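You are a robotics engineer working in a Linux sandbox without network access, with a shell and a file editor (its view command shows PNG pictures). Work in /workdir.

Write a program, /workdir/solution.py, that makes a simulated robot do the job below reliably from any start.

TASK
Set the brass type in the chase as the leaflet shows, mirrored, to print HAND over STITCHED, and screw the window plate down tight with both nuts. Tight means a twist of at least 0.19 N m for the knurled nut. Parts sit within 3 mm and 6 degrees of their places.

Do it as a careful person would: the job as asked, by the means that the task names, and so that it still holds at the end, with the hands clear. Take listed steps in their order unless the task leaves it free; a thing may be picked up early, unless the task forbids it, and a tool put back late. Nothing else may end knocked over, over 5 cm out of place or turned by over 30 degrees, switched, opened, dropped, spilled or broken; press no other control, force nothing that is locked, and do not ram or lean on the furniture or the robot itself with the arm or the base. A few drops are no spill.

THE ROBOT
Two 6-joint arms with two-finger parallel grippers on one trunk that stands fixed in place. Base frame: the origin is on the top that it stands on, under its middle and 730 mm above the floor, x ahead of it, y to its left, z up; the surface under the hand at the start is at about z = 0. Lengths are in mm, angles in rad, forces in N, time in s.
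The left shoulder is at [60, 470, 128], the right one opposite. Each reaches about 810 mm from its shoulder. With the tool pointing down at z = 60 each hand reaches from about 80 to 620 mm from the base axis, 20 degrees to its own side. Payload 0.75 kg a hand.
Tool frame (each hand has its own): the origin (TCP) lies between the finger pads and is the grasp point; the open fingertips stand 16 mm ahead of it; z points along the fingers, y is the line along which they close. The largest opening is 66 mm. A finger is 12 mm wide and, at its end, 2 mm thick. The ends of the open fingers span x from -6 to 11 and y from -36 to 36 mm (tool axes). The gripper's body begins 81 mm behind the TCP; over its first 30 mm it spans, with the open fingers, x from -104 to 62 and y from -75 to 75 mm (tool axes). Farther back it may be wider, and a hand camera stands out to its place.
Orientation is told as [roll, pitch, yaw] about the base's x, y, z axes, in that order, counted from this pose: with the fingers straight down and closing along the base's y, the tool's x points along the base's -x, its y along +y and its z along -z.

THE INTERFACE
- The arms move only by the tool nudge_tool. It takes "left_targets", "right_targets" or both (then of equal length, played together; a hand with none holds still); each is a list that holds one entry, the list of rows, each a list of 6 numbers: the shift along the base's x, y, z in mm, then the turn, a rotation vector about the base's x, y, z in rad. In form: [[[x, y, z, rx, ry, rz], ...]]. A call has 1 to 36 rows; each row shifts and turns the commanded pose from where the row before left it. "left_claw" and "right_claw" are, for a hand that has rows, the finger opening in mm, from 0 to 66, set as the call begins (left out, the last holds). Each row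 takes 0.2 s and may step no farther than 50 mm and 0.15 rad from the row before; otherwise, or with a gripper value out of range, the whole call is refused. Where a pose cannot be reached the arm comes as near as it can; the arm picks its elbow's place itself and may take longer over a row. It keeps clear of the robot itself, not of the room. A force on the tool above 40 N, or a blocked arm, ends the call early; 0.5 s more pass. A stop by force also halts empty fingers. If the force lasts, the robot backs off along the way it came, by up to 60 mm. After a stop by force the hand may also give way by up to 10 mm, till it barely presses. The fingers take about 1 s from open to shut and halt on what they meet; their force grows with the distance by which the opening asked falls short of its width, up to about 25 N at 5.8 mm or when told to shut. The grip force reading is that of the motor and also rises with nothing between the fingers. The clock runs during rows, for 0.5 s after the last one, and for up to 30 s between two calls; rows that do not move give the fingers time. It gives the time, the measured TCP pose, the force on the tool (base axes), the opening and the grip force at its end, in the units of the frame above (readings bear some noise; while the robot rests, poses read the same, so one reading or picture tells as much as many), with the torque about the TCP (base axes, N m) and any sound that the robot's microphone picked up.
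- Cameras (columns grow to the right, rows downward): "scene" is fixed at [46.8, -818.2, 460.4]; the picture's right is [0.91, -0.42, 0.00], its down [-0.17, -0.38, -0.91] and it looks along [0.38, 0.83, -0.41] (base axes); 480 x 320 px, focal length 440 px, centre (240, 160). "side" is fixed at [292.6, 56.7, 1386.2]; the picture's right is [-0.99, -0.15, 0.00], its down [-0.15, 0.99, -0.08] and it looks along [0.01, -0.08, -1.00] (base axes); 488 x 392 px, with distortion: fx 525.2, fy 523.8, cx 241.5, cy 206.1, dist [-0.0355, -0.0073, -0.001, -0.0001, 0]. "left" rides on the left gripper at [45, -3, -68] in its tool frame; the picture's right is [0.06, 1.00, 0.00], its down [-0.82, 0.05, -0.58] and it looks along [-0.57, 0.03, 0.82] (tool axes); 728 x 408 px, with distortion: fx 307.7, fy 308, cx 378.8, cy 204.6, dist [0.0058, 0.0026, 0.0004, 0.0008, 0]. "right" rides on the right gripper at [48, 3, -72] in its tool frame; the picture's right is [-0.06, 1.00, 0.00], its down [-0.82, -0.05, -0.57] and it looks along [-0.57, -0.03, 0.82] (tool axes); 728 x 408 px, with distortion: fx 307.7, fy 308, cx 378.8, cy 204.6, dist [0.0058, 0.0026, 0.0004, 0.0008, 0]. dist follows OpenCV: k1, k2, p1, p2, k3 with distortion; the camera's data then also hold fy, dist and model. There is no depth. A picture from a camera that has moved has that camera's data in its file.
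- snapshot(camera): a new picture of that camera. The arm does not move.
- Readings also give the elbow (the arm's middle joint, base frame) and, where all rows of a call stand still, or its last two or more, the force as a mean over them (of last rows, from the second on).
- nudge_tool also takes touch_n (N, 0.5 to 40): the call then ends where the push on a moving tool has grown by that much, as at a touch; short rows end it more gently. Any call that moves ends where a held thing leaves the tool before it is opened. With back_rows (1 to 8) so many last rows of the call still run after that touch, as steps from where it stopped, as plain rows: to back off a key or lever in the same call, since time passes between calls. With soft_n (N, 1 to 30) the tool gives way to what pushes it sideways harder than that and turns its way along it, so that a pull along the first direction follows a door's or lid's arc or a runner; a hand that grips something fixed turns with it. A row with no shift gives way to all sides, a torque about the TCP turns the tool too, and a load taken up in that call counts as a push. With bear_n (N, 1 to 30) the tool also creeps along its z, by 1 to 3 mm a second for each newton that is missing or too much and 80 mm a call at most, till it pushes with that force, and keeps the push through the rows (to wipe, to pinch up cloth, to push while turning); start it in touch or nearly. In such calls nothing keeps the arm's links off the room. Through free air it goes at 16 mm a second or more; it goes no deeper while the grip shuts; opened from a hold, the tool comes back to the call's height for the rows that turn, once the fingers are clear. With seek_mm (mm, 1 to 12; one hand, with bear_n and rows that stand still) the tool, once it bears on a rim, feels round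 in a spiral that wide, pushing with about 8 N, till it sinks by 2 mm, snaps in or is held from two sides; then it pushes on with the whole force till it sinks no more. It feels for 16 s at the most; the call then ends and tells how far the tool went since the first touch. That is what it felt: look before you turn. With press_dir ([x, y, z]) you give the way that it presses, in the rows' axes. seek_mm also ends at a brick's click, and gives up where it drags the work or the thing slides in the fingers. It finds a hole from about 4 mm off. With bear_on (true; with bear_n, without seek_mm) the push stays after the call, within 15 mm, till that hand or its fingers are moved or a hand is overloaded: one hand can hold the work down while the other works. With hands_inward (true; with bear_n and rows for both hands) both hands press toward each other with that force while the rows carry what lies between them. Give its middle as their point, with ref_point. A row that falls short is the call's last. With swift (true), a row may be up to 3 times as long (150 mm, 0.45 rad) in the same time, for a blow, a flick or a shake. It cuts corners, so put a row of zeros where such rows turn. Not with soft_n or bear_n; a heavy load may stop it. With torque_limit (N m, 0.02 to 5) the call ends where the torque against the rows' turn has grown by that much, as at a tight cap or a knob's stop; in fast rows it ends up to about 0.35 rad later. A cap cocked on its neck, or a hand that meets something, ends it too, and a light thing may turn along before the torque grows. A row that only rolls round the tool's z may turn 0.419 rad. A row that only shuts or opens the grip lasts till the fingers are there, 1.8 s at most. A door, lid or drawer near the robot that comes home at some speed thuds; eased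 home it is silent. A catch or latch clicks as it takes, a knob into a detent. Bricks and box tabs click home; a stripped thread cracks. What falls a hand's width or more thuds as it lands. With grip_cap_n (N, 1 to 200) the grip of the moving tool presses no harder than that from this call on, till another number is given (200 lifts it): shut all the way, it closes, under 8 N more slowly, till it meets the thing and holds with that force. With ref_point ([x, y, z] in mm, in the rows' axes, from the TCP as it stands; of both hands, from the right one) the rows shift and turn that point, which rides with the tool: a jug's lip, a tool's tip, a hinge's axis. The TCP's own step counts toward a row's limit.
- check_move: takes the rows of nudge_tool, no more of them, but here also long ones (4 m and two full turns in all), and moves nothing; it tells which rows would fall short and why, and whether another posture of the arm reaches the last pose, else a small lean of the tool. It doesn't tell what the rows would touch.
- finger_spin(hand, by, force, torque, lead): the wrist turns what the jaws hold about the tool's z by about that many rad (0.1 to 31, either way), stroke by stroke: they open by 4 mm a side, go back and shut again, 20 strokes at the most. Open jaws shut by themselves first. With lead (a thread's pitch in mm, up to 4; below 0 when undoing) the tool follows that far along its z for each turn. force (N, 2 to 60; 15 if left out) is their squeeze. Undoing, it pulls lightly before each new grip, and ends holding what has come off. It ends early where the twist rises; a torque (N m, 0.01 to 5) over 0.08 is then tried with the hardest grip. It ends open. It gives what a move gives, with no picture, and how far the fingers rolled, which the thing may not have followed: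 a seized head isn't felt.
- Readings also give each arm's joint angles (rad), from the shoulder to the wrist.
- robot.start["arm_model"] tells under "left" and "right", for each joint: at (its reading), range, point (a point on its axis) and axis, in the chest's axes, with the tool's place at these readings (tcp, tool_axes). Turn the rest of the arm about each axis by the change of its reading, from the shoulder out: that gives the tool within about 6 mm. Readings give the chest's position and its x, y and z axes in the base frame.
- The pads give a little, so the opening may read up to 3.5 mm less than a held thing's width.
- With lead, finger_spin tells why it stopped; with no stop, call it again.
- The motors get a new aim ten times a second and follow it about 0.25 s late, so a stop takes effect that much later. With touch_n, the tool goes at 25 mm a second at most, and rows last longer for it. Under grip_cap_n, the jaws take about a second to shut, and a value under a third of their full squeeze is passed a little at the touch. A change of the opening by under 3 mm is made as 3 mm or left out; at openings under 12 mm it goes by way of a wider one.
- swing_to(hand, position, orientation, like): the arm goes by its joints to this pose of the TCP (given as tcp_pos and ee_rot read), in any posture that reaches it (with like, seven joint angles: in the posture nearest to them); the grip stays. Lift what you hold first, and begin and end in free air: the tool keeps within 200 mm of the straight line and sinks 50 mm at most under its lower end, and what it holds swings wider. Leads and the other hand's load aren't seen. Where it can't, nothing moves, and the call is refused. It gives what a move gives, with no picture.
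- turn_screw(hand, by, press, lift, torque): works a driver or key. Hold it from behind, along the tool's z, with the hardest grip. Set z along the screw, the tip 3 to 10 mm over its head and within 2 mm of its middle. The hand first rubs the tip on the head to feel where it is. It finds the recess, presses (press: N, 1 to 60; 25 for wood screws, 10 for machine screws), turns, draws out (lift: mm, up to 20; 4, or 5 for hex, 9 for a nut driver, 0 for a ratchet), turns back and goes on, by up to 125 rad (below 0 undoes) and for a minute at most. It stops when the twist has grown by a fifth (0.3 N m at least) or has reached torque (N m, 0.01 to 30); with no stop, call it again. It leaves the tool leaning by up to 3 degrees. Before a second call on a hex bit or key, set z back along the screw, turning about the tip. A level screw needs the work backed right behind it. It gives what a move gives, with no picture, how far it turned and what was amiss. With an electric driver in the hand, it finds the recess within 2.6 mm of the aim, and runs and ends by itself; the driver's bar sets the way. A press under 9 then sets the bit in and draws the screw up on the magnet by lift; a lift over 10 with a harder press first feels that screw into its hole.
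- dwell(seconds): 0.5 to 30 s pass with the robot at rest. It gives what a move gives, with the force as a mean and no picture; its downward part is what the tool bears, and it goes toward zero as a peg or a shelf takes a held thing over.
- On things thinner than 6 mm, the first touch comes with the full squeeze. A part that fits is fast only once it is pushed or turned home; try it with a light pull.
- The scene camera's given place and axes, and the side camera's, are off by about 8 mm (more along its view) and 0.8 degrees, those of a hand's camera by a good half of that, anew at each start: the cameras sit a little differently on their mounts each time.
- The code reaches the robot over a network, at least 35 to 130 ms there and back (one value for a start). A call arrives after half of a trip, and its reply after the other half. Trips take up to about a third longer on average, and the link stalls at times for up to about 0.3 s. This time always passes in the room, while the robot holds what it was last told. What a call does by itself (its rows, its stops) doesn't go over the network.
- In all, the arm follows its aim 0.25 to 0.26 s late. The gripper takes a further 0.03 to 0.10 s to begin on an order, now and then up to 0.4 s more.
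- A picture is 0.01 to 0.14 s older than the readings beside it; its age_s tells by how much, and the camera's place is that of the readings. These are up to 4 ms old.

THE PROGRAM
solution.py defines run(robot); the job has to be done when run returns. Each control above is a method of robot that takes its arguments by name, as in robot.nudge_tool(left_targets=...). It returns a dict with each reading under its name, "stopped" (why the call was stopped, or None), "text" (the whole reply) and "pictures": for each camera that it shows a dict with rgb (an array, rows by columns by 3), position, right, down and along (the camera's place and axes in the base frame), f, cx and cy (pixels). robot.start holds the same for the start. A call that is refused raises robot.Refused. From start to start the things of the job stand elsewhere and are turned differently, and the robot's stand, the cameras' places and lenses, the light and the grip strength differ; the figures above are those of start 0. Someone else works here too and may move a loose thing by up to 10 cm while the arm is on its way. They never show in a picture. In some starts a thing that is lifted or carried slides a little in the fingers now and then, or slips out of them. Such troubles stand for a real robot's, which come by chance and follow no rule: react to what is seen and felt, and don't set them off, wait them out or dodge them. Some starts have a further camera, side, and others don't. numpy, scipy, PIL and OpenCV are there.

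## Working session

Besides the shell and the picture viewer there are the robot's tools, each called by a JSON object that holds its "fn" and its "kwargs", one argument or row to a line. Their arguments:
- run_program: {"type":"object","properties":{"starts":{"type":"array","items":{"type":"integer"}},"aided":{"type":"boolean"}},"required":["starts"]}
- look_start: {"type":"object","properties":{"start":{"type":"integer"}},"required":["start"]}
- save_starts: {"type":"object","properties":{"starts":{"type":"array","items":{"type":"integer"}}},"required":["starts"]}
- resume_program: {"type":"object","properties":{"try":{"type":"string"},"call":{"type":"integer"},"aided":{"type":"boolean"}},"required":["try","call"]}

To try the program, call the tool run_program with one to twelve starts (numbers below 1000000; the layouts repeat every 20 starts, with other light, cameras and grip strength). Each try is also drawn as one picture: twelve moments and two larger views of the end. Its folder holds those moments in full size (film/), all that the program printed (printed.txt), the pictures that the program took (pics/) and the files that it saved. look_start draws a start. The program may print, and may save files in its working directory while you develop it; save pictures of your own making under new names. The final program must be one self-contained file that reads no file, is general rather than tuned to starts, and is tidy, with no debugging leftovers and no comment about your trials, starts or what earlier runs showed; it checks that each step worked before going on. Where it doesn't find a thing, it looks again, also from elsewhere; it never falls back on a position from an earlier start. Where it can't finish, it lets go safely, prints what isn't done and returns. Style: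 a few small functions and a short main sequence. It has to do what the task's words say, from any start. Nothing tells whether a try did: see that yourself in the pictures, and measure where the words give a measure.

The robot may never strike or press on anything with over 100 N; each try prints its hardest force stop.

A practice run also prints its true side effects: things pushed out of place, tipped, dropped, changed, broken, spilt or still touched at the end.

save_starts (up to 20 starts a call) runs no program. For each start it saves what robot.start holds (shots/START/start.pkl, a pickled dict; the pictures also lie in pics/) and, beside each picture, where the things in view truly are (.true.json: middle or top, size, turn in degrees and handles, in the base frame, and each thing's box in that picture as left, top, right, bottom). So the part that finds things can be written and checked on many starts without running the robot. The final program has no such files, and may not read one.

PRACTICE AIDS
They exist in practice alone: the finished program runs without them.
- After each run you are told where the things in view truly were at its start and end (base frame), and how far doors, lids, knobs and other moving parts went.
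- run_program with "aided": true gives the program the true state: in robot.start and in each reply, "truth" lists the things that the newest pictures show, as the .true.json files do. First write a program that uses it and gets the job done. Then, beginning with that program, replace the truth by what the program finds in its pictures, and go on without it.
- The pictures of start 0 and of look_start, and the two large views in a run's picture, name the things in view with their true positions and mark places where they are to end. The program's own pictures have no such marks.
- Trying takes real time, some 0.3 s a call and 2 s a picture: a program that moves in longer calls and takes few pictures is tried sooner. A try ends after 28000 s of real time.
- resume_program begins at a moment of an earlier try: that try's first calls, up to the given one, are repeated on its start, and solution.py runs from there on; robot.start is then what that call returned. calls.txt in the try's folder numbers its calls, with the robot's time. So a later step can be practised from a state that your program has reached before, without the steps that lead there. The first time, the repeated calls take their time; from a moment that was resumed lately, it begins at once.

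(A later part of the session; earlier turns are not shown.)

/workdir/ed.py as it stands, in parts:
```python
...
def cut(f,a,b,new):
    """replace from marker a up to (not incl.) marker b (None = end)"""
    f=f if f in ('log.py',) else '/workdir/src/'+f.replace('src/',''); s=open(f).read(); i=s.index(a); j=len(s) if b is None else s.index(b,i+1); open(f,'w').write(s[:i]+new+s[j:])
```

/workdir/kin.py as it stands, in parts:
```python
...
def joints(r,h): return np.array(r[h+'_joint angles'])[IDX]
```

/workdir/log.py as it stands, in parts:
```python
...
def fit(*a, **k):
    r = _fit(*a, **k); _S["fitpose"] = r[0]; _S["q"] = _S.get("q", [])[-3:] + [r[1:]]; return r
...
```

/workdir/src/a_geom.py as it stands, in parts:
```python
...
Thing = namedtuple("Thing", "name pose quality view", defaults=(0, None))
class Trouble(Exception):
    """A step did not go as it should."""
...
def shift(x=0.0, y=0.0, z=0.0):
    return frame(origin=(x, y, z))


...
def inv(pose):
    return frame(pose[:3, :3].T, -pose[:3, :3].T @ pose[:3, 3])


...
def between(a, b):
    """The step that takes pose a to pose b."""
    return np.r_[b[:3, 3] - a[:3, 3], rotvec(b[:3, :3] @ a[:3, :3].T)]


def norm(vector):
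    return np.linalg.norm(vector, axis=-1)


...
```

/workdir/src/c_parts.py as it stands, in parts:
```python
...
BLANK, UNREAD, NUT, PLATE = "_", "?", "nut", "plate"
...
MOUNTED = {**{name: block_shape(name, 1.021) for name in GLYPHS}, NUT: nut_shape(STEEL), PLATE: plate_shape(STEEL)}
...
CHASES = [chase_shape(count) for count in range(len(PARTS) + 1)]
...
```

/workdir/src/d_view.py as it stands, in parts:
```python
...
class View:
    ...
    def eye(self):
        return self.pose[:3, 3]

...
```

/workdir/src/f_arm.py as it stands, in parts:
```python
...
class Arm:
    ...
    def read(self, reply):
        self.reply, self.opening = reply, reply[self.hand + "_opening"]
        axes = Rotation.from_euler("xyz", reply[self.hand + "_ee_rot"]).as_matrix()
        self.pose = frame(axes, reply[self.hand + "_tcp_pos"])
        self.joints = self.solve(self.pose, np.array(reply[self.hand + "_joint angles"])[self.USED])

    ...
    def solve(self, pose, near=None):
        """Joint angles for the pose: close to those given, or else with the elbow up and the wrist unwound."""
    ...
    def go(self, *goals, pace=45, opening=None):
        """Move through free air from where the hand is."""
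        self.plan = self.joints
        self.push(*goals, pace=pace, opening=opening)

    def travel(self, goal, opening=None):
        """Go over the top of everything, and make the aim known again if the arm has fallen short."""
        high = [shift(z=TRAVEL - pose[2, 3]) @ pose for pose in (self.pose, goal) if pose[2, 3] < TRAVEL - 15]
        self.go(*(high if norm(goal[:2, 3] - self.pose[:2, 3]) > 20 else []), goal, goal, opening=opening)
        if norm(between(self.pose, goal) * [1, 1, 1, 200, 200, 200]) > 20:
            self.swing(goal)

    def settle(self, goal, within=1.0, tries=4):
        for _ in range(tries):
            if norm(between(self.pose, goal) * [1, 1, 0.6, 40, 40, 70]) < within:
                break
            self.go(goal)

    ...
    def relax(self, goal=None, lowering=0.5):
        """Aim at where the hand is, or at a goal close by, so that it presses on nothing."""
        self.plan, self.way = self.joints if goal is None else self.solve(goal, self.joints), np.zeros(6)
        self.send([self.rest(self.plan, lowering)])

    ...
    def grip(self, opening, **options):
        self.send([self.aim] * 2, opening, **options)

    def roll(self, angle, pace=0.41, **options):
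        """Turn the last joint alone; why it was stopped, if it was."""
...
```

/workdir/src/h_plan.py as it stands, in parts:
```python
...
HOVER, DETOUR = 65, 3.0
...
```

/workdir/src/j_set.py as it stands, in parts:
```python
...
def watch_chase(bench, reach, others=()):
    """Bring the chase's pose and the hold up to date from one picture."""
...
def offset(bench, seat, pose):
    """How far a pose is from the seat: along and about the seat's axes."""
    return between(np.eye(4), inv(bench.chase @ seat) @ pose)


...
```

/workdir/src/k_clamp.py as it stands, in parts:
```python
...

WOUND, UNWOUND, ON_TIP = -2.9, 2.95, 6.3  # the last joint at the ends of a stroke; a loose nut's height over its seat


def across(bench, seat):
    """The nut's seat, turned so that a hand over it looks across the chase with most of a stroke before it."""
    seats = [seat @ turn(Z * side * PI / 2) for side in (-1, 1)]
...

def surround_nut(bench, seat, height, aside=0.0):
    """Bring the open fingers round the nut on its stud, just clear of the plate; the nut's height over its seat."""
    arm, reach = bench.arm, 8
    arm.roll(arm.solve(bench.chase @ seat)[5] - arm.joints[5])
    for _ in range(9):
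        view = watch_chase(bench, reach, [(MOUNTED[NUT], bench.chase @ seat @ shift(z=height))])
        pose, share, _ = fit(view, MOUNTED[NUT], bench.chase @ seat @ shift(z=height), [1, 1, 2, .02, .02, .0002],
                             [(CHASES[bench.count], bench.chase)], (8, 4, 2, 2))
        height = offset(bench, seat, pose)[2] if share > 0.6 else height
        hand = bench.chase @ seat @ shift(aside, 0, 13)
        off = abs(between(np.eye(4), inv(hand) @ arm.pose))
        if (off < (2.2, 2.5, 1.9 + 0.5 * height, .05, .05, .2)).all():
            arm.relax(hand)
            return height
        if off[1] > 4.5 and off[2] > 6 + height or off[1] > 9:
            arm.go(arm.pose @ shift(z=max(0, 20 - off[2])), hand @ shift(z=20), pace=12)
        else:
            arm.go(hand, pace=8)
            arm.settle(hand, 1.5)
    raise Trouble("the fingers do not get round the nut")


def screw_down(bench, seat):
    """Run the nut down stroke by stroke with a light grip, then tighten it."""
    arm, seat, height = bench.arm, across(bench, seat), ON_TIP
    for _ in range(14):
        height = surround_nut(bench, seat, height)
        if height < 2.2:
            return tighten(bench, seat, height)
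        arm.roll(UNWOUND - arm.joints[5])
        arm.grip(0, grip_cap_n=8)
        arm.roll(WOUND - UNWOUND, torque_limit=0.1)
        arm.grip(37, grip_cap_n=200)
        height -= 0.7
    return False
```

```bash
cd /workdir && cat x3.py log.py mkres.py build.sh dev.py; cat res.py | head -c 2500
```

```text
def info(tag):
    arm = _S["bench"].arm; r = arm.reply
    print("     ", tag, "t %.1f" % r["time"], "j6 %.4f aim %.4f" % (arm.joints[5], arm.solve(arm.aim, arm.joints)[5]), "op %.1f" % arm.opening, "g", r[arm.hand + "_finger_force"], "F", r[arm.hand + "_wrist_force"], "M", r[arm.hand + "_moment"], "pos", arm.pose[:3, 3], "|", r["stopped"], [l for l in r["text"].split("\n") if "sound" in l.lower() or "hear" in l.lower()])
_wrap("roll", None, lambda r, a, angle, *k, **kk: info("roll %.2f" % angle) or "", Arm)
_wrap("surround_nut", None, lambda r, b, s, h, a=0: "   NUT v%d h %.1f -> %.1f fit %s q %.2f/%d hand %s" % (len(LOG) - 1, h, r, d6(b.chase @ s, _S["fitpose"]), *_S["q"][-1], d6(b.chase @ s, b.arm.pose)))

def tighten(bench, seat, height):
    arm = bench.arm
    for _ in range(8):
        height = surround_nut(bench, seat, height, 2.0)
        arm.grip(0); info("shut")
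        stopped = arm.roll(-2.6, 0.075, torque_limit=0.12)
        print("STOP", stopped)
        arm.grip(37); info("open")
        if "torque" in stopped: break
    surround_nut(bench, seat, height, 2.0)
    arm.roll(0.1)
    arm.roll(-0.1)
    for k in range(2):
        arm.send([arm.aim] * 3); info("rest")
    arm.grip(0); info("shut")
    for k in range(22):
        if arm.roll(-0.015 if k < 12 else -0.03): break
        arm.send([arm.aim] * 2); info("   rest")
        if k % 4 == 1:
            view = arm.look()
            c, s, n = locate(view, CHASES[bench.count], bench.chase, 8, [(MOUNTED[NUT], bench.chase @ seat)])
            print("       chase v%d" % view.n, d6(bench.chase, c), "%.2f/%d" % (s, n))
    arm.relax()
    arm.grip(37); info("open")
    surround_nut(bench, seat, 0)
    arm.go(shift(z=60) @ arm.pose)
    return True

def main(robot):
    bench = restore(robot)
    mount(bench)
    seat = _S["seat"] = SEATS[18]
    _S["steps"] = 24
    pick(bench, find(bench, NUT, seat))
    print(start_nut(bench, seat))
    print(screw_down(bench, seat))
_wrap("relax", None, lambda r, a, *k, **kk: info("relax") or "", Arm)
_swing = Arm.swing
def _sw(self, goal, near=None):
    if near is not None: info("stopped")
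    _swing(self, goal, near)
Arm.swing = _sw


import pickle as _pk, time as _time, sys as _sys, traceback as _tb
np.set_printoptions(precision=1, suppress=True, linewidth=190)
READS,  LOG, _S = [], [], dict(t=0, calls=0)
def d6(a, b):
    m = inv(a) @ b
    return np.r_[m[:3, 3], np.degrees(rotvec(m))]
def _p(t): return "%s%s %s %.2f" % (t.name, "" if stands(t) else "~%.1f" % t.pose[2, 2], np.r_[middle_of(t), np.degrees(heading(t.pose))].round().astype(int), t.quality)
def _logged_look(self):
    reply = self.robot.snapshot(camera=self.hand)
    pic, t = reply["pictures"][self.hand], reply.get("truth") or []
    t = t["things"] if isinstance(t, dict) else t
    if _S["bench"].count >= 16 and _S.get("truth"):
        for x in t:
            if "plate" in x["name"] or "nut" in x["name"]: print("        TRUE", *[v for k, v in x.items() if k != "box"])
    v = self.view(pic).hide_fingers(self.opening)
    f = _sys._getframe(1)
    while f.f_code.co_name in ("watch_held", "watch_chase", "w", "hover"): f = f.f_back
    LOG.append(dict(pic={**pic, "rgb": cv2.imencode(".png", pic["rgb"])[1]}, hand=v.hand, mount=self.mount, op=self.opening, h=self.hand, tag=f.f_code.co_name, t=self.reply["time"],
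                    chase=_S["bench"].chase, count=_S["bench"].count, truth=t, held=self.held and (self.held.thing.name, self.held.hold)))
    v.n = len(LOG) - 1
    return v
Arm.look = _logged_look
_read = Arm.read
def _logged_read(self, reply):
    _S["t"] = reply["time"]; _S["calls"] += 1; _read(self, reply)
    if hasattr(self, "aim"): READS.append((reply["time"], self.hand, self.joints, self.solve(self.aim, self.joints), reply[self.hand + "_wrist_force"], reply[self.hand + "_moment"], self.forward(self.joints)[1], self.opening, _sys._getframe(2).f_code.co_name))
Arm.read = _logged_read
_binit = Bench.__init__
def _init(self, robot):
    _S["bench"] = self; _binit(self, robot)
Bench.__init__ = _init
def _wrap(name, before=None, after=None, space=None):
    space = space or globals()
    f = space[name] if isinstance(space, dict) else getattr(space, name)
    def w(*a, **k):
        if before: print(before(*a, **k))
        r = f(*a, **k)
        if after:
            t = after(r, *a, **k)
            if t: print(t)
        return r
    if isinstance(space, dict): space[name] = w
    else: setattr(space, name, w)
def _state(b):
    return dict(chase=b.chase, count=b.count, things=[t._replace(view=None)[:3] for t in b.things], free=b.free, green=b.green, mounts=[a.mount for a in b.arms], t=_S["t"], n=len(LOG))
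STATES = []
def _mount(b):
    name = PARTS[b.count]; _S["seat"] = SEATS[b.count]; STATES.append(_state(b))
    return "== %s %d  t=%.0f view %d real %.0f cpu %.0f" % (name, b.count, _S["t"], len(LOG), _time.time() - _T0, _time.process_time())
_wrap("mount", _mount)
_wrap("survey", None, lambda r, b: "survey chase %s free %d\n  " % (None if b.chase is None else d6(np.eye(4), b.chase), b.free.sum()) + "\n  ".join(map(_p, b.things)), Bench)
_wrap("search_for", lambda b, n, near: "  SEARCH %s near %s view %d" % (n, near, len(LOG)), None, Bench)
_wrap("sight", None, lambda r, b, h, g: "  sight v%d %s -> %s" % (len(LOG) - 1, _p(h), r and _p(r)))
_wrap("pick", lambda b, g: "  pick %s cost %.2f direct %d lean %s op %.0f hold %s" % (g.arm.hand, g.cost, g.direct, g.lean, g.opening, d6(np.eye(4), g.hold)),
      lambda r, b, g: "   held v%d op %.1f off %s" % (len(LOG) - 1, g.arm.opening, d6(g.hold, g.arm.held.hold)))
_wrap("put_aside", None, lambda r, b, s: "  ASIDE v%d %s" % (len(LOG) - 1, _p(b.things[-1])))
_fit = fit
def fit(*a, **k):
    r = _fit(*a, **k); _S["fitpose"] = r[0]; _S["q"] = _S.get("q", [])[-3:] + [r[1:]]; return r
_wrap("watch_chase", None, lambda r, b, reach, o=(): "    v%d %s q %.2f %.2f/%d C %s F %s" % (len(LOG) - 1, b.arm.held and d6(b.chase @ _S["seat"], b.arm.held.thing.pose), b.arm.held.thing.quality if b.arm.held else 0, *_S["q"][-1], d6(np.eye(4), b.chase)[[0, 1, 2, 5]], np.array(b.arm.reply[b.arm.hand + "_wrist_force"]).round().astype(int)))
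_wrap("in_place", None, lambda r, b: "   IN PLACE %s %s q %.2f/%d" % (r, d6(b.chase @ _S["seat"], _S["fitpose"]), *_S["q"][-1]))
_wrap("regain", lambda b: "   TROUBLE %s" % _sys._getframe(2).f_locals.get("trouble"))
_wrap("find_chase", lambda b: "  FIND CHASE", None, Bench)
_T0 = _time.time()
_run = run
def run(robot):
    try: globals().get("main", _run)(robot)
    except Exception: _tb.print_exc(file=_sys.stdout)
    finally:
        print("END t=%.0f calls %d views %d real %.0f cpu %.0f" % (_S["t"], _S["calls"], len(LOG), _time.time() - _T0, _time.process_time()))
        _pk.dump(LOG, open("log.pkl", "wb")); _pk.dump(READS, open("reads.pkl", "wb")); _pk.dump(STATES + [_state(_S["bench"])], open("states.pkl", "wb"))
# mkres.py run start idx -> res.py : restore(robot) gives the bench as at states[idx] of that run
import sys,pickle,base64,zlib,glob
run,start,idx=sys.argv[1],int(sys.argv[2]),int(sys.argv[3])
s=pickle.load(open(f'shots/{start}/start.pkl','rb'))
s['pictures']={h:{k:v for k,v in s['pictures'][h].items() if k!='rgb'} for h in ('left','right')}
st=pickle.load(open(glob.glob(f'runs/{run}*/states.pkl')[0],'rb'))[idx]
blob=base64.b64encode(zlib.compress(pickle.dumps((s,st)))).decode()
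open('res.py','w').write(f'''

def restore(robot):
    import base64, zlib
    s, st = _pk.loads(zlib.decompress(base64.b64decode("{blob}")))
    class Proxy:
        start = s
    bench = Bench(Proxy)
    for arm, m in zip(bench.arms, st["mounts"]):
        arm.robot, arm.mount = robot, m
        arm.read(robot.start)
    bench.chase, bench.count, bench.free, bench.green = st["chase"], st["count"], st["free"], st["green"]
    bench.things = [Thing(*t) for t in st["things"]]
    bench.surveys = 1
    for arm in bench.arms:
        if norm(arm.pose[:3, 3] - (230, 380 * arm.side, 250)) > 30: bench.arm = arm
        arm.swing(shift(z=10) @ arm.pose)
    bench.arm = bench.arm or bench.arms[0]
    print("restored", bench.count, bench.arm.hand, [_p(t) for t in bench.things])
    return bench
''')
print(st['count'],st['t'],[t[0] for t in st['things']])
#!/bin/bash
# build.sh [extra files]: concatenates the sources
cd /workdir; cat src/[a-w]_*.py "$@" > solution.py; python3 -m py_compile solution.py && wc -l solution.py
import glob,pickle,time
for _f in sorted(glob.glob('/workdir/src/[a-w]_*.py')): exec(compile(open(_f).read(),_f,'exec'))
np.set_printoptions(precision=2,suppress=True,linewidth=190)
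def show(im): return np.clip(255*(np.maximum(im[...,::-1],0)/230.)**0.7,0,255).astype(np.uint8)
def draw(v,bodies,box=None,sc=4,others=()):
    if box is None:
        c=v.project(bodies[0][1][:3,3]).astype(int); box=(c[0]-45,c[1]-45,c[0]+45,c[1]+45)
    x0,y0,x1,y1=box; im=cv2.copyMakeBorder(show(v.rgb),300,300,300,300,0)[max(0,y0+300):y1+300,max(0,x0+300):x1+300]
    if im.shape[:2]!=(y1-y0,x1-x0): im=np.zeros((y1-y0,x1-x0,3),np.uint8)
    im=cv2.resize(im,None,fx=sc,fy=sc,interpolation=cv2.INTER_CUBIC)
    for i,(sh,p) in enumerate(bodies):
        l,n,ch=expected_edges(v,sh,p,[b for j,b in enumerate(bodies) if j!=i]+list(others))
        for u,c in zip((v.project(apply(p,l))-[x0,y0]+.5)*sc-.5,ch): cv2.circle(im,tuple((u*16).astype(int)),16 if sc>1.5 else 8,[(255,255,0),(255,0,0),(0,255,255),(0,255,0),(0,0,255)][c],-1,cv2.LINE_AA,4)
    return im
def sheet(ims,cols,out='view/a.png'):
    ims=list(ims);H=max(i.shape[0] for i in ims);W=max(i.shape[1] for i in ims)
    ims=[cv2.copyMakeBorder(i,0,H-i.shape[0],0,W-i.shape[1],0) for i in ims]
    while len(ims)%cols: ims.append(ims[0]*0)
    cv2.imwrite(out,np.vstack([np.hstack(ims[i:i+cols]) for i in range(0,len(ims),cols)]))
def label(im,t): cv2.putText(im,str(t),(3,14),0,0.5,(255,255,255),3); cv2.putText(im,str(t),(3,14),0,0.5,(0,0,0),1); return im
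def read_hand(r,h): return frame(Rotation.from_euler('xyz',r[h+'_ee_rot']).as_matrix(),r[h+'_tcp_pos'])
def old_views(s):
    L=pickle.load(open(f'runs/006_start{s}/log.pkl','rb')); st=L[0]['o']; out=[]; M={}
    given={h:inv(read_hand(st,h))@camera_pose(st['pictures'][h]) for h in HANDS}
    for l in L:
        if l['kind']=='snap' and l['tag']=='op66':
            h=l['h']; p=l['o']['pictures'][h]; M[h],q=find_mount(View(p,camera_pose(p)@inv(given[h]),given[h]),l['rd'][h+'_opening'])
    for l in L:
        if l['kind']=='snap':
            h=l['h']; p=l['o']['pictures'][h]; v=View(p,camera_pose(p)@inv(given[h]),M[h]).hide_fingers(l['rd'][h+'_opening']); v.tag=l['tag']; v.h=h; out.append(v)
    return st,out,M
def tname(n): return '_' if 'blank' in n else '*' if 'loz' in n else n[7].upper()
def d6(a,b):
    m=inv(a)@b; return np.r_[m[:3,3],np.degrees(rotvec(m))]
class Views:
    def __init__(s,run): s.L=pickle.load(open(glob.glob(f'/workdir/runs/{run}*/log.pkl')[0],'rb'))
    def __len__(s): return len(s.L)
    def __getitem__(s,i):
        l=s.L[i]; v=View({**l['pic'],'rgb':cv2.imdecode(l['pic']['rgb'],1)},l['hand'],l['mount']).hide_fingers(l['op']); v.tag=l['tag']; v.h=l['h']; v.op=l['op']; v.l=l; return v


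def restore(robot):
    import base64, zlib
    s, st = _pk.loads(zlib.decompress(base64.b64decode("eJzdWHtcFNUe30UgNCSRW3HLDO1alLDti6d6zxheR0RIQb2YcZeFnXXWll2cnRWF8kpeUHJ8pGMlqakBgnEVvD3MHrNo2kuztPSakUo+ELCFJC2f98ycmWWABanP/Xyun3v+2J05v+/vnN/v+/v9zvntLvRdUzdEIYzn2HDmDgdtz80lTGwK40sT82g2/Q0fhYK25BDxYWqVeoCVMNMGOjvXkGt3xIfN1On1quiIsFi9ShcRptXGqGIyEIQgDJSdhgiopNFE8LrqWOFLBORRFgdtMNupbEJARQtC/kMrInLsOYRNXEInSLXCp0aU23MJm8U2Kz4sOloyzAzfCUpaVa3SoOnZdouNDjPaZlkJh7BenC6KX0ofrffsGqfRic8aVUyMYGqcTi95Y82y50FNTYxaBUU6TZwK+qSLEdyhLLNIOSfa2Fjem0itOkoFLdaptaooCeWhJZInJArxIn7pJVBXaqBhEB4nfHpAHnb4lZAbiGYPojM/aK47QWi+G0OxUTHIqg5WdBoUQD4MGlWsNo5/i43SeXwTSYqL4zmK1Gv1vJ5eG8uTlE0SDjoMEmShLXYbMlsjLS2HGOcJFszUoLCo1aJzGREiafy7JOQnxfgJJqozMliYtzBbWVwhDiZQnrNsBhuOY86StXCU4ti0EB0/cMw618wPgrlTlr4CGBQvHukTmLgLBwuzkg+1VV3zrEwwg7qmMtL4QYdWlYA4+HStsKG0PAoeAm/YOaW5aOhOHLD5p/BtfyjAwT/QAyFaLsaRxbHJC5FHwd2SncXBu2gLUSgPKNrnAr/LlBYc1O+IDJru+0eZdRdikvZtcW+QzVyjasI+erUCin5Iu/zFsXsJRlYIiENihsiho018yAsTaRnYqSQQnOqPUC5LhcA0nGkU4YHy2hDQHC1x4XnIReQTTHC3IkH+HRZJ51r28+MAzh2TSA+UlwzaoKwL2Tgok1gf2Kl8ZLQP7l5DMt4Hd68kZFizdWnCmkJ/HJCr6fdnL7gio/nne/jcmoiDTDG1wHUe+qd6qMWHZP0OmDGy6kJUpl9EnrrykWE4lu8SqQzqXGfIV9HCjn2xTCmBZUXHYwV7WyXr4qMbmockRHbku7CaNOvBdRJ79uhwUsQRBBOQa8mmnRTci79qfPmMEp4CPPYy99icObnzVYZsO0WocpxW2mKkKON8lgk0UES23eagKWc2za5mGT8ByTJ32EwIsppNUhSxCcosdjGbyoYnKZP6FbGkmvEz0fNzCV7FxxzLlixB0n6McjSbkpIy8SYcwkeSgmazShJCBWtXUtgBPo0ipmJCun5IYSwUM35CNFjycVLL70bq5XuNhtqZZ74cfvzXbVzsrHEWe6sb7EoM9Bm5uBgI2r4me56tF2X1Y1UhX45rAoMXuT7b9JcKcDg5a1B6XANS9jNa7TAfe9au5Vo2jI5oAG3tE2cUx1aAc1er2g4lN3GCttIMM9kxSsgcxid7HnzLqxYKBb7Nh2+W1aLMzL85MJTzviZYZl729EN7hp9cF1z+QV0eYC/5G16ZRIDIhCHNDdHx4vdEIKUB8iDHbiKsLONPGU0WI3zwM84iDA5YRCh/FU6J385Z0bPLQoyG2DDB9DSLS3g35fUxVl/BSC2YXQ3qINlvX3SDCZOvhTqOUlyfYjVToLsJPLKxpObU+XIu5asXn76R0NdYvXxz5YKr8Q1gdajv9KDIzdzPx48WOsajWJHTb+NI1ZH81bDO6WT6G6kcA8J1LmcfIy1dOeP1L78zFl45749kj2Hz5VeOhji81l6Jg/Gt/st27voYXjmOm9UPPPodFB1fWj0n8F8EjB88RgnpXHIF2Me9+OiSlTgmPqDj6PqAL8eUrnkCBxcZfV1l9dPeTyFhFmw68W7sq6nw/Av4dmGiucBA9LZu6tTMraY9OKZ8ed/VQ44jPWChlbn8iS9ZiaVIZ+xz6JDFXRNkJnQXd7LwVmLCiq42zNEq4mxqmZiStE0PiW3NnEJ0BaKup0zUnsqID9TbqOtB4pfEi3nqYVGbTBMeoJO+xnkWzw3R/YznWmVWgvPchL9/vioe9kHK+FWv+6Xd6oboHKTetbmG8vx51uEkxIk3JffJVtPuX2Le6qqtIPk8wjkxwZC48KuUUQeiKnGuiNd9/H4cuG+qJjRuGQp99HdYLSZ0D5agQTD9YA/TU8uYflZsGfvTdrvVIL9DOc8dmlb1mHqa1gibx8iTA++fMxeZMW3SKwb/S6xndxyI9iAfRaxnFuc8VspPSHI16i9yXj19gF6Fg2e0S3OKW0Ll/UUIllJWWYcDg3NQ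8rQHLHx/Mem+F/bCmebpriM/j3uPINfc3vVFbuhaWa7eK8vVe2X1IBaDCXuqRWJ4qfeFIkFi62RRe85MUew8IisdaqiobVkpVm
```

```bash
cd /workdir && cp -r src src_023 && cat > /tmp/e.py <<'EOF'
from ed import *
cut('src/k_clamp.py', 'def surround_nut', None, '') if False else None
s = open('src/k_clamp.py').read()
s = s[:s.index('def surround_nut')]
s += '''def surround_nut(bench, seat, height, aside=0.0):
    """Bring the open fingers round the nut on its stud, clear of the plate; the nut's height over its seat."""
    arm = bench.arm
    roll_open(arm, arm.solve(bench.chase @ seat)[5])
    for _ in range(10):
        view = watch_chase(bench, 8, [(MOUNTED[NUT], bench.chase @ seat @ shift(z=height))])
        pose, share, _ = fit(view, MOUNTED[NUT], bench.chase @ seat @ shift(z=height), [1, 1, 2, .02, .02, .0002],
                             [(CHASES[bench.count], bench.chase)], (8, 4, 2, 2))
        height = offset(bench, seat, pose)[2] if share > 0.6 else height
        hand = bench.chase @ seat @ shift(aside, 0, 14.9 + 0.35 * height)
        off = abs(between(np.eye(4), inv(hand) @ arm.pose))
        if (off < (2.2, 2.5, 1.3 + 0.2 * height, .035, .035, .2)).all():
            arm.relax(hand)
            return height
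        if off[1] > 4.5 and off[2] > 4 + height or off[1] > 9:
            arm.go(arm.pose @ shift(z=max(0, 20 - off[2])), hand @ shift(z=20), pace=12)
        else:
            arm.go(hand, pace=8)
            arm.settle(hand, 1.3)
    raise Trouble("the fingers do not get round the nut")


def roll_open(arm, angle):
    if arm.roll(angle - arm.joints[5], torque_limit=0.12):
        raise Trouble("the open fingers have met something")


def grip_nut(bench, seat, force):
    bench.arm.grip(0, grip_cap_n=force)
    if bench.arm.opening < 15:
        bench.started = False
        bench.things.append(Thing(NUT, bench.chase @ seat))
        raise Trouble("the nut is not on its stud")


def screw_down(bench, seat):
    """Run the nut down with a light grip, stroke by stroke, and tighten it with the hardest."""
    arm, seat, height = bench.arm, across(bench, seat), ON_TIP
    if norm(offset(bench, seat, arm.pose)[:3]) > 35:
        arm.travel(bench.chase @ seat @ shift(z=HOVER), WIDE)
        watch_chase(bench, 33)
    for _ in range(20):
        height = surround_nut(bench, seat, height, 1.5 * (height < 2.6))
        if height > 2.2:
            roll_open(arm, UNWOUND)
            grip_nut(bench, seat, 8)
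            arm.roll(WOUND - UNWOUND, torque_limit=0.1)
            tight, height = False, height - 0.8
        else:
            grip_nut(bench, seat, FULL)
            tight = tighten(arm)
        arm.grip(WIDE, grip_cap_n=FULL)
        if tight:
            arm.go(arm.pose @ shift(z=18), arm.pose @ shift(z=HOVER), pace=14)
            return True
    return False


def tighten(arm):
    """One stroke in short steps; whether the twist has risen well over that of a tight nut and stayed there."""
    twists = []
    while arm.joints[5] > WOUND + 0.3 and arm.opening > 21 and sum(twist > 0.25 for twist in twists) < 4:
        arm.roll(-0.3 if twists and twists[-1] < 0.1 else -0.06)
        twists.append(arm.reply[arm.hand + "_moment"][2])
    arm.relax()
    return sum(twist > 0.25 for twist in twists) >= 4
'''
s = s.replace('arm.grip(37)', 'arm.grip(WIDE)').replace('''over its seat


def across''', '''over its seat
WIDE, FULL = 37, 200  # the opening round a nut; the cap that leaves the grip its full force


def across''')
open('src/k_clamp.py', 'w').write(s)
EOF
cat ed.py; PYTHONPATH=. python3 /tmp/e.py; cat runs/023*/printed.txt | tail -120
```

```text
def sub(f,a,b):
    f=f if f in ('log.py',) else '/workdir/src/'+f.replace('src/',''); s=open(f).read(); assert s.count(a)==1,(f,a,s.count(a)); open(f,'w').write(s.replace(a,b))
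def cut(f,a,b,new):
    """replace from marker a up to (not incl.) marker b (None = end)"""
    f=f if f in ('log.py',) else '/workdir/src/'+f.replace('src/',''); s=open(f).read(); i=s.index(a); j=len(s) if b is None else s.index(b,i+1); open(f,'w').write(s[:i]+new+s[j:])
      roll -5.85 t 716.6 j6 -2.8784 aim -2.8882 op 0.0 g 24.0 F [0.4, 2.5, -0.8] M [0.01, -0.04, -0.01] pos [301.5  99.5  56.7] | None []
      roll 3.81 t 720.8 j6 0.8932 aim 0.9177 op 36.2 g 0.0 F [-6.1, 4.2, 2.9] M [-0.12, -0.16, -0.2] pos [296.1  98.   57. ] | None []
    v24 None q 0.00 0.72/149 C [302.7 -39.7  42.  -92.3] F [-6  4  3]
    v25 None q 0.00 0.77/347 C [301.3 -39.9  39.6 -92.8] F [-2  4 -1]
    v26 None q 0.00 0.77/334 C [302.1 -38.3  40.5 -92.8] F [ 3 -5 -1]
      relax t 727.6 j6 0.9153 aim 0.9154 op 37.1 g 0.0 F [2.4, -3.5, 0.5] M [0.08, 0.02, -0.03] pos [308.6  62.   57. ] | None []
   NUT v26 h 6.1 -> 6.8 fit [-0.3 -0.4  6.8  0.5  0.7  0.1] q 0.91/117 hand [ 0.9 -0.9 13.   0.1 -0.  -0. ]
      roll 2.03 t 729.2 j6 2.9378 aim 2.9505 op 37.1 g 0.1 F [1.4, -2.8, -0.6] M [0.06, 0.07, -0.01] pos [308.8  62.4  56.5] | None []
      roll -5.85 t 736.4 j6 -2.8934 aim -2.8993 op 24.5 g 5.9 F [-1.3, 1.5, -0.1] M [-0.07, -0.08, 0.04] pos [308.3  62.4  56.4] | None []
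      roll 3.81 t 740.3 j6 0.9010 aim 0.9130 op 37.4 g 0.0 F [-0.6, 2.0, -2.4] M [-0.07, -0.06, -0.02] pos [308.5  62.5  56.9] | None []
    v27 None q 0.00 0.78/333 C [302.9 -38.5  39.7 -92.5] F [-1  2 -2]
      relax t 741.5 j6 0.9154 aim 0.9230 op 37.4 g 0.0 F [-2.1, 2.9, -0.5] M [-0.1, -0.01, 0.01] pos [308.1  63.5  58. ] | None []
   NUT v27 h 6.1 -> 5.7 fit [-0.4 -0.3  5.7  0.4  0.6  0.1] q 0.91/115 hand [-0.1  0.7 14.2 -0.   0.1 -0.3]
      roll 2.03 t 743.1 j6 2.9379 aim 2.9580 op 37.4 g 0.0 F [0.4, 0.2, 0.4] M [0.12, 0.04, 0.0] pos [308.3  62.9  58.3] | None []
      roll -5.85 t 750.4 j6 -2.8757 aim -2.8917 op 24.3 g 8.8 F [-1.2, 1.5, 0.1] M [-0.1, -0.01, 0.05] pos [308.5  62.3  58.4] | None []
      roll 3.81 t 754.3 j6 0.9025 aim 0.9194 op 37.2 g 0.0 F [-0.3, 0.5, -0.5] M [-0.05, -0.09, 0.0] pos [308.5  62.   57.9] | None []
    v28 None q 0.00 0.77/337 C [303.4 -38.5  39.8 -92.3] F [0 0 0]
      relax t 755.6 j6 0.9152 aim 0.9261 op 37.2 g 0.1 F [-0.9, 0.3, -0.7] M [-0.07, -0.05, 0.02] pos [308.5  62.1  58. ] | None []
   NUT v28 h 5.0 -> 4.8 fit [-0.4 -0.2  4.8  0.4  0.6  0.1] q 0.86/109 hand [ 0.2 -0.7 14.  -0.4 -0.1 -0.6]
      roll 2.03 t 757.2 j6 2.9469 aim 2.9613 op 37.2 g 0.1 F [0.1, -1.4, -0.4] M [0.03, 0.01, 0.01] pos [308.2  62.9  57.9] | None []
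      roll -5.85 t 764.1 j6 -2.8846 aim -2.8884 op 24.5 g 5.9 F [0.7, -0.6, 0.8] M [0.11, 0.07, 0.03] pos [308.3  62.3  58.9] | None []
      roll 3.81 t 768.1 j6 0.9060 aim 0.9216 op 37.6 g 0.0 F [0.6, -0.3, -0.1] M [0.01, -0.05, -0.02] pos [308.8  62.   59. ] | None []
    v29 None q 0.00 0.77/338 C [302.8 -38.6  39.8 -92.5] F [1 0 0]
      relax t 769.2 j6 0.9117 aim 0.9219 op 37.6 g 0.1 F [0.1, 0.5, -0.4] M [-0.02, -0.09, -0.02] pos [308.8  61.9  59.1] | None []
   NUT v29 h 4.1 -> 3.9 fit [-0.4 -0.3  3.9  0.5  0.6  0.1] q 0.91/116 hand [ 0.7 -0.8 15.2 -0.4 -0.3 -0.6]
      roll 2.04 t 770.9 j6 2.9434 aim 2.9605 op 37.6 g 0.0 F [-0.2, -0.2, 0.3] M [0.15, 0.01, -0.03] pos [308.3  62.4  59.1] | None []
      roll -5.85 t 776.8 j6 -2.8755 aim -2.8892 op 24.5 g 5.8 F [0.4, -0.2, 2.9] M [0.09, 0.08, -0.03] pos [308.4  62.3  59.7] | None []
      roll 3.81 t 780.7 j6 0.9088 aim 0.9198 op 37.6 g 0.1 F [1.8, -2.7, 0.6] M [0.1, 0.11, -0.02] pos [308.8  61.3  59.7] | None []
    v30 None q 0.00 0.75/338 C [303.2 -38.9  40.2 -92.5] F [ 2 -3  1]
      relax t 782.0 j6 0.9147 aim 0.9237 op 37.6 g 0.0 F [1.8, -3.2, 0.3] M [0.08, 0.05, -0.03] pos [309.1  61.   59.1] | None []
   NUT v30 h 3.2 -> 3.1 fit [-0.4 -0.3  3.1  0.5  0.7  0.1] q 0.89/116 hand [ 0.8 -1.4 14.9 -0.5 -0.1 -0.3]
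      roll 2.04 t 783.7 j6 2.9420 aim 2.9594 op 37.6 g 0.0 F [-0.6, 1.3, -0.4] M [-0.02, -0.05, -0.01] pos [309.5  62.2  59.3] | None []
      roll -5.85 t 791.0 j6 -2.8775 aim -2.8903 op 24.5 g 5.5 F [-3.4, 2.7, -0.2] M [-0.13, -0.02, 0.04] pos [308.5  62.3  59.1] | None []
      roll 3.81 t 794.9 j6 0.9091 aim 0.9195 op 37.6 g 0.1 F [1.4, -0.6, 0.6] M [0.1, 0.07, -0.01] pos [308.9  61.8  58.9] | None []
    v31 None q 0.00 0.76/331 C [302.9 -38.4  39.9 -92.5] F [ 1 -1  1]
      relax t 796.1 j6 0.9179 aim 0.9223 op 37.6 g 0.1 F [1.5, -2.3, 1.0] M [0.08, 0.08, 0.0] pos [309.   61.7  58.9] | None []
   NUT v31 h 2.4 -> 2.2 fit [-0.5 -0.2  2.2  0.3  0.6  0.1] q 0.89/117 hand [ 0.8 -1.2 14.8 -0.3 -0.3 -0.3]
      roll 2.03 t 797.7 j6 2.9447 aim 2.9548 op 37.6 g 0.0 F [-0.6, 1.6, -1.1] M [-0.08, 0.0, 0.02] pos [309.3  62.5  58.7] | None []
      roll -5.85 t 804.8 j6 -2.8843 aim -2.8949 op 24.5 g 5.2 F [-0.5, 0.7, 0.3] M [0.05, 0.03, 0.02] pos [307.9  62.6  58.6] | None []
      roll 3.82 t 808.7 j6 0.9105 aim 0.9210 op 37.6 g 0.1 F [1.1, -1.7, 1.8] M [0.08, 0.11, 0.03] pos [308.8  61.6  59.1] | None []
    v32 None q 0.00 0.75/330 C [303.  -38.5  39.9 -92.6] F [ 1 -2  2]
      relax t 809.9 j6 0.9187 aim 0.9215 op 37.6 g 0.1 F [1.3, -1.5, 1.2] M [0.08, 0.11, -0.05] pos [308.9  61.5  59. ] | None []
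   NUT v32 h 1.5 -> 1.3 fit [-0.5 -0.2  1.3  0.4  0.6  0.1] q 0.86/115 hand [ 0.6 -1.3 15.  -0.4 -0.2 -0.2]
      roll 0.00 t 810.8 j6 0.9185 aim 0.9235 op 37.6 g 0.0 F [1.6, -1.3, 0.5] M [0.06, 0.1, 0.01] pos [308.9  61.6  58.9] | None []
    v33 None q 0.00 0.76/327 C [302.5 -38.4  39.9 -92.8] F [ 2 -1  0]
      relax t 811.9 j6 0.9196 aim 0.9141 op 37.6 g 0.1 F [-1.4, 0.6, -0.9] M [0.04, 0.07, 0.03] pos [309.3  61.8  58.9] | None []
   NUT v33 h 1.3 -> 1.3 fit [-0.5 -0.2  1.3  0.5  0.6  0.1] q 0.87/118 hand [ 1.1 -1.1 14.9 -0.4 -0.3  0.2]
      shut t 813.2 j6 0.9188 aim 0.9141 op 23.8 g 33.4 F [-3.2, 3.7, 0.5] M [-0.14, -0.11, 0.01] pos [309.4  62.7  59.2] | None []
      stopped t 824.2 j6 -1.5207 aim -1.6847 op 23.8 g 33.2 F [-0.3, 0.7, 1.5] M [0.1, -0.04, -0.14] pos [307.3  61.9  59.1] | stopped in row 34 (left hand): the torque grew by the amount asked; the commanded pose is now the measured one []
      roll -2.60 t 825.1 j6 -1.5188 aim -1.5207 op 23.8 g 32.9 F [1.3, -2.4, 0.1] M [0.09, 0.06, -0.03] pos [307.4  61.9  59.1] | None []
STOP stopped in row 34 (left hand): the torque grew by the amount asked; the commanded pose is now the measured one
      open t 826.3 j6 -1.5186 aim -1.5207 op 36.7 g 0.0 F [0.7, -1.7, 1.0] M [0.06, 0.07, -0.01] pos [307.3  61.9  59.2] | None []
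      roll 2.44 t 828.2 j6 0.8985 aim 0.9133 op 36.7 g 0.0 F [0.0, -0.5, -0.6] M [0.01, 0.02, 0.02] pos [307.1  61.4  59.3] | None []
    v34 None q 0.00 0.76/345 C [302.9 -38.6  40.  -92.6] F [ 0  0 -1]
    v35 None q 0.00 0.76/299 C [302.5 -38.3  40.4 -92.9] F [-4  5  1]
      relax t 830.7 j6 0.9130 aim 0.9088 op 36.7 g 0.9 F [4.1, -4.8, 1.6] M [0.06, 0.06, 0.01] pos [311.2  61.3  55.7] | None []
   NUT v35 h 1.3 -> 0.9 fit [-0.5 -0.3  0.9  0.4  0.5  0. ] q 0.88/119 hand [ 2.9 -1.3 11.4  0.2 -0.1  0.1]
      roll 0.10 t 831.6 j6 1.0056 aim 1.0087 op 36.7 g 0.0 F [0.8, -1.6, -0.6] M [-0.04, -0.02, 0.01] pos [310.6  61.6  55.8] | None []
      roll -0.10 t 832.4 j6 0.9173 aim 0.9088 op 36.7 g 0.1 F [0.3, 0.4, 0.3] M [-0.06, 0.02, 0.02] pos [310.7  61.6  55.9] | None []
      rest t 833.7 j6 0.9158 aim 0.9088 op 36.7 g 0.1 F [0.0, -0.6, -1.0] M [-0.05, 0.01, 0.03] pos [310.7  61.6  56. ] | None []
      rest t 835.0 j6 0.9158 aim 0.9088 op 36.7 g 0.1 F [0.1, -1.6, -0.6] M [-0.05, -0.03, 0.0] pos [310.8  61.5  56.2] | None []
      shut t 836.4 j6 0.9104 aim 0.9088 op 24.1 g 33.1 F [0.1, -1.7, -0.1] M [0.22, -0.11, 0.05] pos [311.   62.3  56.1] | None []
      roll -0.01 t 837.3 j6 0.9023 aim 0.8938 op 24.1 g 32.9 F [2.3, -2.7, -0.4] M [0.27, -0.06, 0.11] pos [311.   62.3  56.1] | None []
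         rest t 838.4 j6 0.9008 aim 0.8938 op 24.1 g 33.0 F [1.1, -2.0, 0.8] M [-0.02, -0.02, 0.07] pos [311.   62.3  56.1] | None []
      roll -0.01 t 839.2 j6 0.8943 aim 0.8788 op 24.1 g 33.1 F [0.6, -2.5, -0.1] M [-0.04, 0.06, 0.13] pos [310.9  62.3  56.1] | None []
         rest t 840.2 j6 0.8943 aim 0.8788 op 24.1 g 32.4 F [0.2, -1.9, -0.8] M [-0.04, 0.0, 0.06] pos [310.9  62.3  56.1] | None []
       chase v36 [ 0.   0.3 -0.3  0.2  0.1  0.1] 0.76/301
      roll -0.01 t 841.4 j6 0.8803 aim 0.8638 op 24.1 g 33.1 F [0.7, -3.1, 4.7] M [0.23, 0.16, 0.09] pos [310.9  62.2  56.1] | None []
         rest t 842.4 j6 0.8782 aim 0.8638 op 24.1 g 32.8 F [2.7, -3.0, 2.5] M [0.17, 0.14, 0.11] pos [310.9  62.2  56.1] | None []
      roll -0.01 t 843.3 j6 0.8641 aim 0.8488 op 24.1 g 32.8 F [1.2, -0.4, 0.0] M [-0.01, 0.0, 0.13] pos [310.9  62.2  56.1] | None []
         rest t 844.4 j6 0.8609 aim 0.8488 op 24.1 g 32.8 F [0.4, -0.9, 0.3] M [-0.02, -0.03, 0.07] pos [310.9  62.2  56.2] | None []
      roll -0.01 t 845.2 j6 0.8466 aim 0.8338 op 24.1 g 33.1 F [1.4, -2.8, 0.3] M [0.02, 0.0, 0.13] pos [310.9  62.2  56.2] | None []
         rest t 846.3 j6 0.8446 aim 0.8338 op 24.1 g 32.6 F [-1.3, -2.3, -0.4] M [-0.06, 0.03, 0.12] pos [310.9  62.2  56.2] | None []
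      roll -0.01 t 847.2 j6 0.8271 aim 0.8188 op 24.1 g 33.0 F [2.1, -3.9, 0.1] M [0.06, 0.0, 0.12] pos [310.9  62.2  56.2] | None []
         rest t 848.2 j6 0.8261 aim 0.8188 op 24.1 g 33.3 F [0.5, -2.9, 0.3] M [0.04, 0.01, 0.1] pos [310.9  62.2  56.2] | None []
       chase v37 [ 0.1  0.5 -0.1  0.2 -0.   0.1] 0.76/298
      roll -0.01 t 849.4 j6 0.8200 aim 0.8038 op 24.1 g 33.0 F [3.1, -5.2, 0.7] M [0.07, 0.07, 0.12] pos [310.9  62.2  56.2] | None []
         rest t 850.4 j6 0.8148 aim 0.8038 op 24.1 g 32.9 F [2.8, -5.2, 0.6] M [0.07, 0.04, 0.1] pos [310.9  62.2  56.2] | None []
      roll -0.01 t 851.2 j6 0.8011 aim 0.7888 op 24.1 g 32.8 F [3.3, -5.6, 0.3] M [0.07, 0.09, 0.14] pos [310.9  62.1  56.2] | None []
         rest t 852.3 j6 0.7972 aim 0.7888 op 24.1 g 32.6 F [3.4, -5.6, 0.2] M [0.08, 0.09, 0.11] pos [310.9  62.2  56.2] | None []
      roll -0.01 t 853.2 j6 0.7855 aim 0.7738 op 24.0 g 32.8 F [3.0, -4.6, 0.6] M [0.06, 0.08, 0.17] pos [310.9  62.1  56.2] | None []
         rest t 854.3 j6 0.7835 aim 0.7738 op 24.0 g 32.8 F [2.7, -4.2, -0.4] M [0.11, 0.08, 0.13] pos [310.9  62.1  56.2] | None []
      roll -0.01 t 855.2 j6 0.7706 aim 0.7588 op 24.0 g 33.5 F [3.2, -4.0, -0.2] M [0.04, 0.09, 0.18] pos [310.9  62.1  56.2] | None []
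         rest t 856.2 j6 0.7685 aim 0.7588 op 24.0 g 33.5 F [3.1, -4.1, -0.2] M [0.04, 0.08, 0.11] pos [310.9  62.1  56.2] | None []
       chase v38 [ 0.3  0.5 -0.2  0.1 -0.   0.1] 0.73/273
      roll -0.01 t 857.4 j6 0.7583 aim 0.7438 op 24.0 g 32.9 F [1.8, -4.7, 0.4] M [0.04, 0.08, 0.15] pos [310.9  62.1  56.2] | None []
         rest t 858.4 j6 0.7540 aim 0.7438 op 24.0 g 32.6 F [2.7, -3.5, -0.9] M [0.11, 0.1, 0.16] pos [310.9  62.1  56.3] | None []
      roll -0.01 t 859.3 j6 0.7429 aim 0.7289 op 24.0 g 33.1 F [2.4, -3.8, -0.7] M [0.06, 0.08, 0.2] pos [310.8  62.1  56.3] | None []
         rest t 860.3 j6 0.7423 aim 0.7289 op 24.0 g 33.1 F [3.3, -3.7, -0.8] M [0.25, -0.02, 0.15] pos [310.8  62.1  56.3] | None []
      roll -0.03 t 861.2 j6 0.7218 aim 0.6989 op 24.0 g 32.9 F [0.6, -1.3, -0.3] M [-0.08, 0.04, 0.26] pos [310.8  62.1  56.3] | None []
         rest t 862.3 j6 0.7184 aim 0.6989 op 24.0 g 32.5 F [0.7, -0.6, -0.4] M [-0.18, 0.03, 0.21] pos [310.8  62.1  56.3] | None []
      roll -0.03 t 863.1 j6 0.6813 aim 0.6689 op 24.0 g 32.9 F [0.7, -1.6, 0.5] M [0.01, -0.02, 0.24] pos [310.8  62.   56.3] | None []
         rest t 864.1 j6 0.6772 aim 0.6689 op 24.0 g 33.4 F [-0.2, -0.8, 0.2] M [-0.11, -0.01, 0.2] pos [310.8  62.   56.3] | None []
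       chase v39 [ 0.1  0.4 -1.5 -0.2  0.8  0.2] 0.71/251
      roll -0.03 t 865.3 j6 0.6671 aim 0.6389 op 24.0 g 33.3 F [-1.1, 0.1, -1.3] M [-0.19, -0.02, 0.31] pos [310.8  62.   56.3] | None []
         rest t 866.3 j6 0.6601 aim 0.6389 op 24.0 g 33.1 F [-0.7, -0.2, -1.9] M [-0.17, 0.02, 0.3] pos [310.7  62.   56.3] | None []
      roll -0.03 t 867.2 j6 0.6332 aim 0.6089 op 24.0 g 33.1 F [0.8, -2.8, 1.7] M [0.15, 0.19, 0.3] pos [310.7  61.9  56.3] | None []
         rest t 868.2 j6 0.6267 aim 0.6089 op 24.0 g 33.2 F [2.3, -3.3, 1.3] M [0.08, 0.19, 0.26] pos [310.7  61.9  56.3] | None []
      roll -0.03 t 869.1 j6 0.6022 aim 0.5789 op 24.0 g 33.1 F [0.0, -2.5, -1.2] M [0.06, -0.09, 0.39] pos [310.7  61.9  56.3] | None []
         rest t 870.1 j6 0.5951 aim 0.5789 op 24.0 g 32.9 F [-0.2, -1.4, -1.1] M [0.13, -0.14, 0.28] pos [310.7  61.9  56.3] | None []
      roll -0.03 t 871.0 j6 0.5830 aim 0.5489 op 24.0 g 33.0 F [-0.3, -0.1, -0.6] M [-0.08, -0.08, 0.39] pos [310.7  61.8  56.4] | None []
         rest t 872.1 j6 0.5780 aim 0.5489 op 24.0 g 33.9 F [-1.3, 0.2, -0.1] M [-0.15, 0.01, 0.33] pos [310.7  61.8  56.4] | None []
       chase v40 [ 0.4  0.2 -1.4 -0.3  0.8  0.1] 0.80/210
      roll -0.03 t 873.2 j6 0.5545 aim 0.5190 op 24.0 g 33.0 F [1.9, -2.6, 5.4] M [0.26, 0.08, 0.38] pos [310.4  61.6  56.2] | None []
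         rest t 874.3 j6 0.5492 aim 0.5190 op 24.0 g 33.3 F [-0.1, -0.7, 0.0] M [-0.11, -0.01, 0.39] pos [310.4  61.7  56.3] | None []
      roll -0.03 t 875.1 j6 0.5197 aim 0.4890 op 24.1 g 33.0 F [1.1, -2.6, 3.1] M [0.15, 0.15, 0.41] pos [310.4  61.6  56.3] | None []
         rest t 876.2 j6 0.5130 aim 0.4890 op 24.1 g 32.4 F [1.4, -3.3, 3.0] M [0.31, 0.03, 0.38] pos [310.4  61.6  56.3] | None []
      roll -0.03 t 877.0 j6 0.4980 aim 0.4590 op 24.1 g 32.6 F [-0.6, -0.6, 0.0] M [-0.1, -0.08, 0.45] pos [310.3  61.6  56.3] | None []
         rest t 878.1 j6 0.4918 aim 0.4590 op 24.1 g 33.1 F [-0.7, -0.4, -0.7] M [-0.11, -0.05, 0.4] pos [310.3  61.6  56.3] | None []
      roll -0.03 t 879.1 j6 0.4599 aim 0.4290 op 24.3 g 33.3 F [2.6, -4.4, 2.2] M [0.19, 0.06, 0.36] pos [310.3  61.5  56.3] | None []
         rest t 880.2 j6 0.4504 aim 0.4290 op 24.3 g 33.1 F [1.7, -5.3, 2.3] M [0.27, -0.05, 0.28] pos [310.3  61.5  56.3] | None []
       chase v41 [ 0.3  0.1 -1.6 -1.9  1.5  0.2] 0.82/145
      relax t 881.3 j6 0.4495 aim 0.4504 op 24.3 g 33.3 F [1.6, -1.6, 2.6] M [0.21, -0.01, 0.09] pos [310.2  61.5  56.2] | None []
      open t 882.6 j6 0.4491 aim 0.4504 op 37.2 g 0.0 F [0.9, -1.6, -0.7] M [0.11, 0.02, -0.01] pos [310.5  61.1  56.2] | None []
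      roll 0.46 t 883.7 j6 0.8977 aim 0.9122 op 37.2 g 0.1 F [-1.5, 1.6, -0.7] M [-0.06, -0.11, 0.0] pos [310.3  61.1  56.2] | None []
    v42 None q 0.00 0.75/319 C [303.1 -38.2  40.2 -92.6] F [-2  2 -1]
      relax t 884.8 j6 0.9142 aim 0.9200 op 37.4 g 0.2 F [3.5, -4.8, 3.5] M [0.01, 0.1, -0.07] pos [310.   62.3  55.4] | None []
   NUT v42 h 0.0 -> 0.9 fit [-0.5 -0.2  0.9  0.2  0.6  0. ] q 0.90/124 hand [ 1.7 -0.6 11.2 -0.2  0.  -0.1]
True
END t=886 calls 150 views 43 real 644 cpu 14
```

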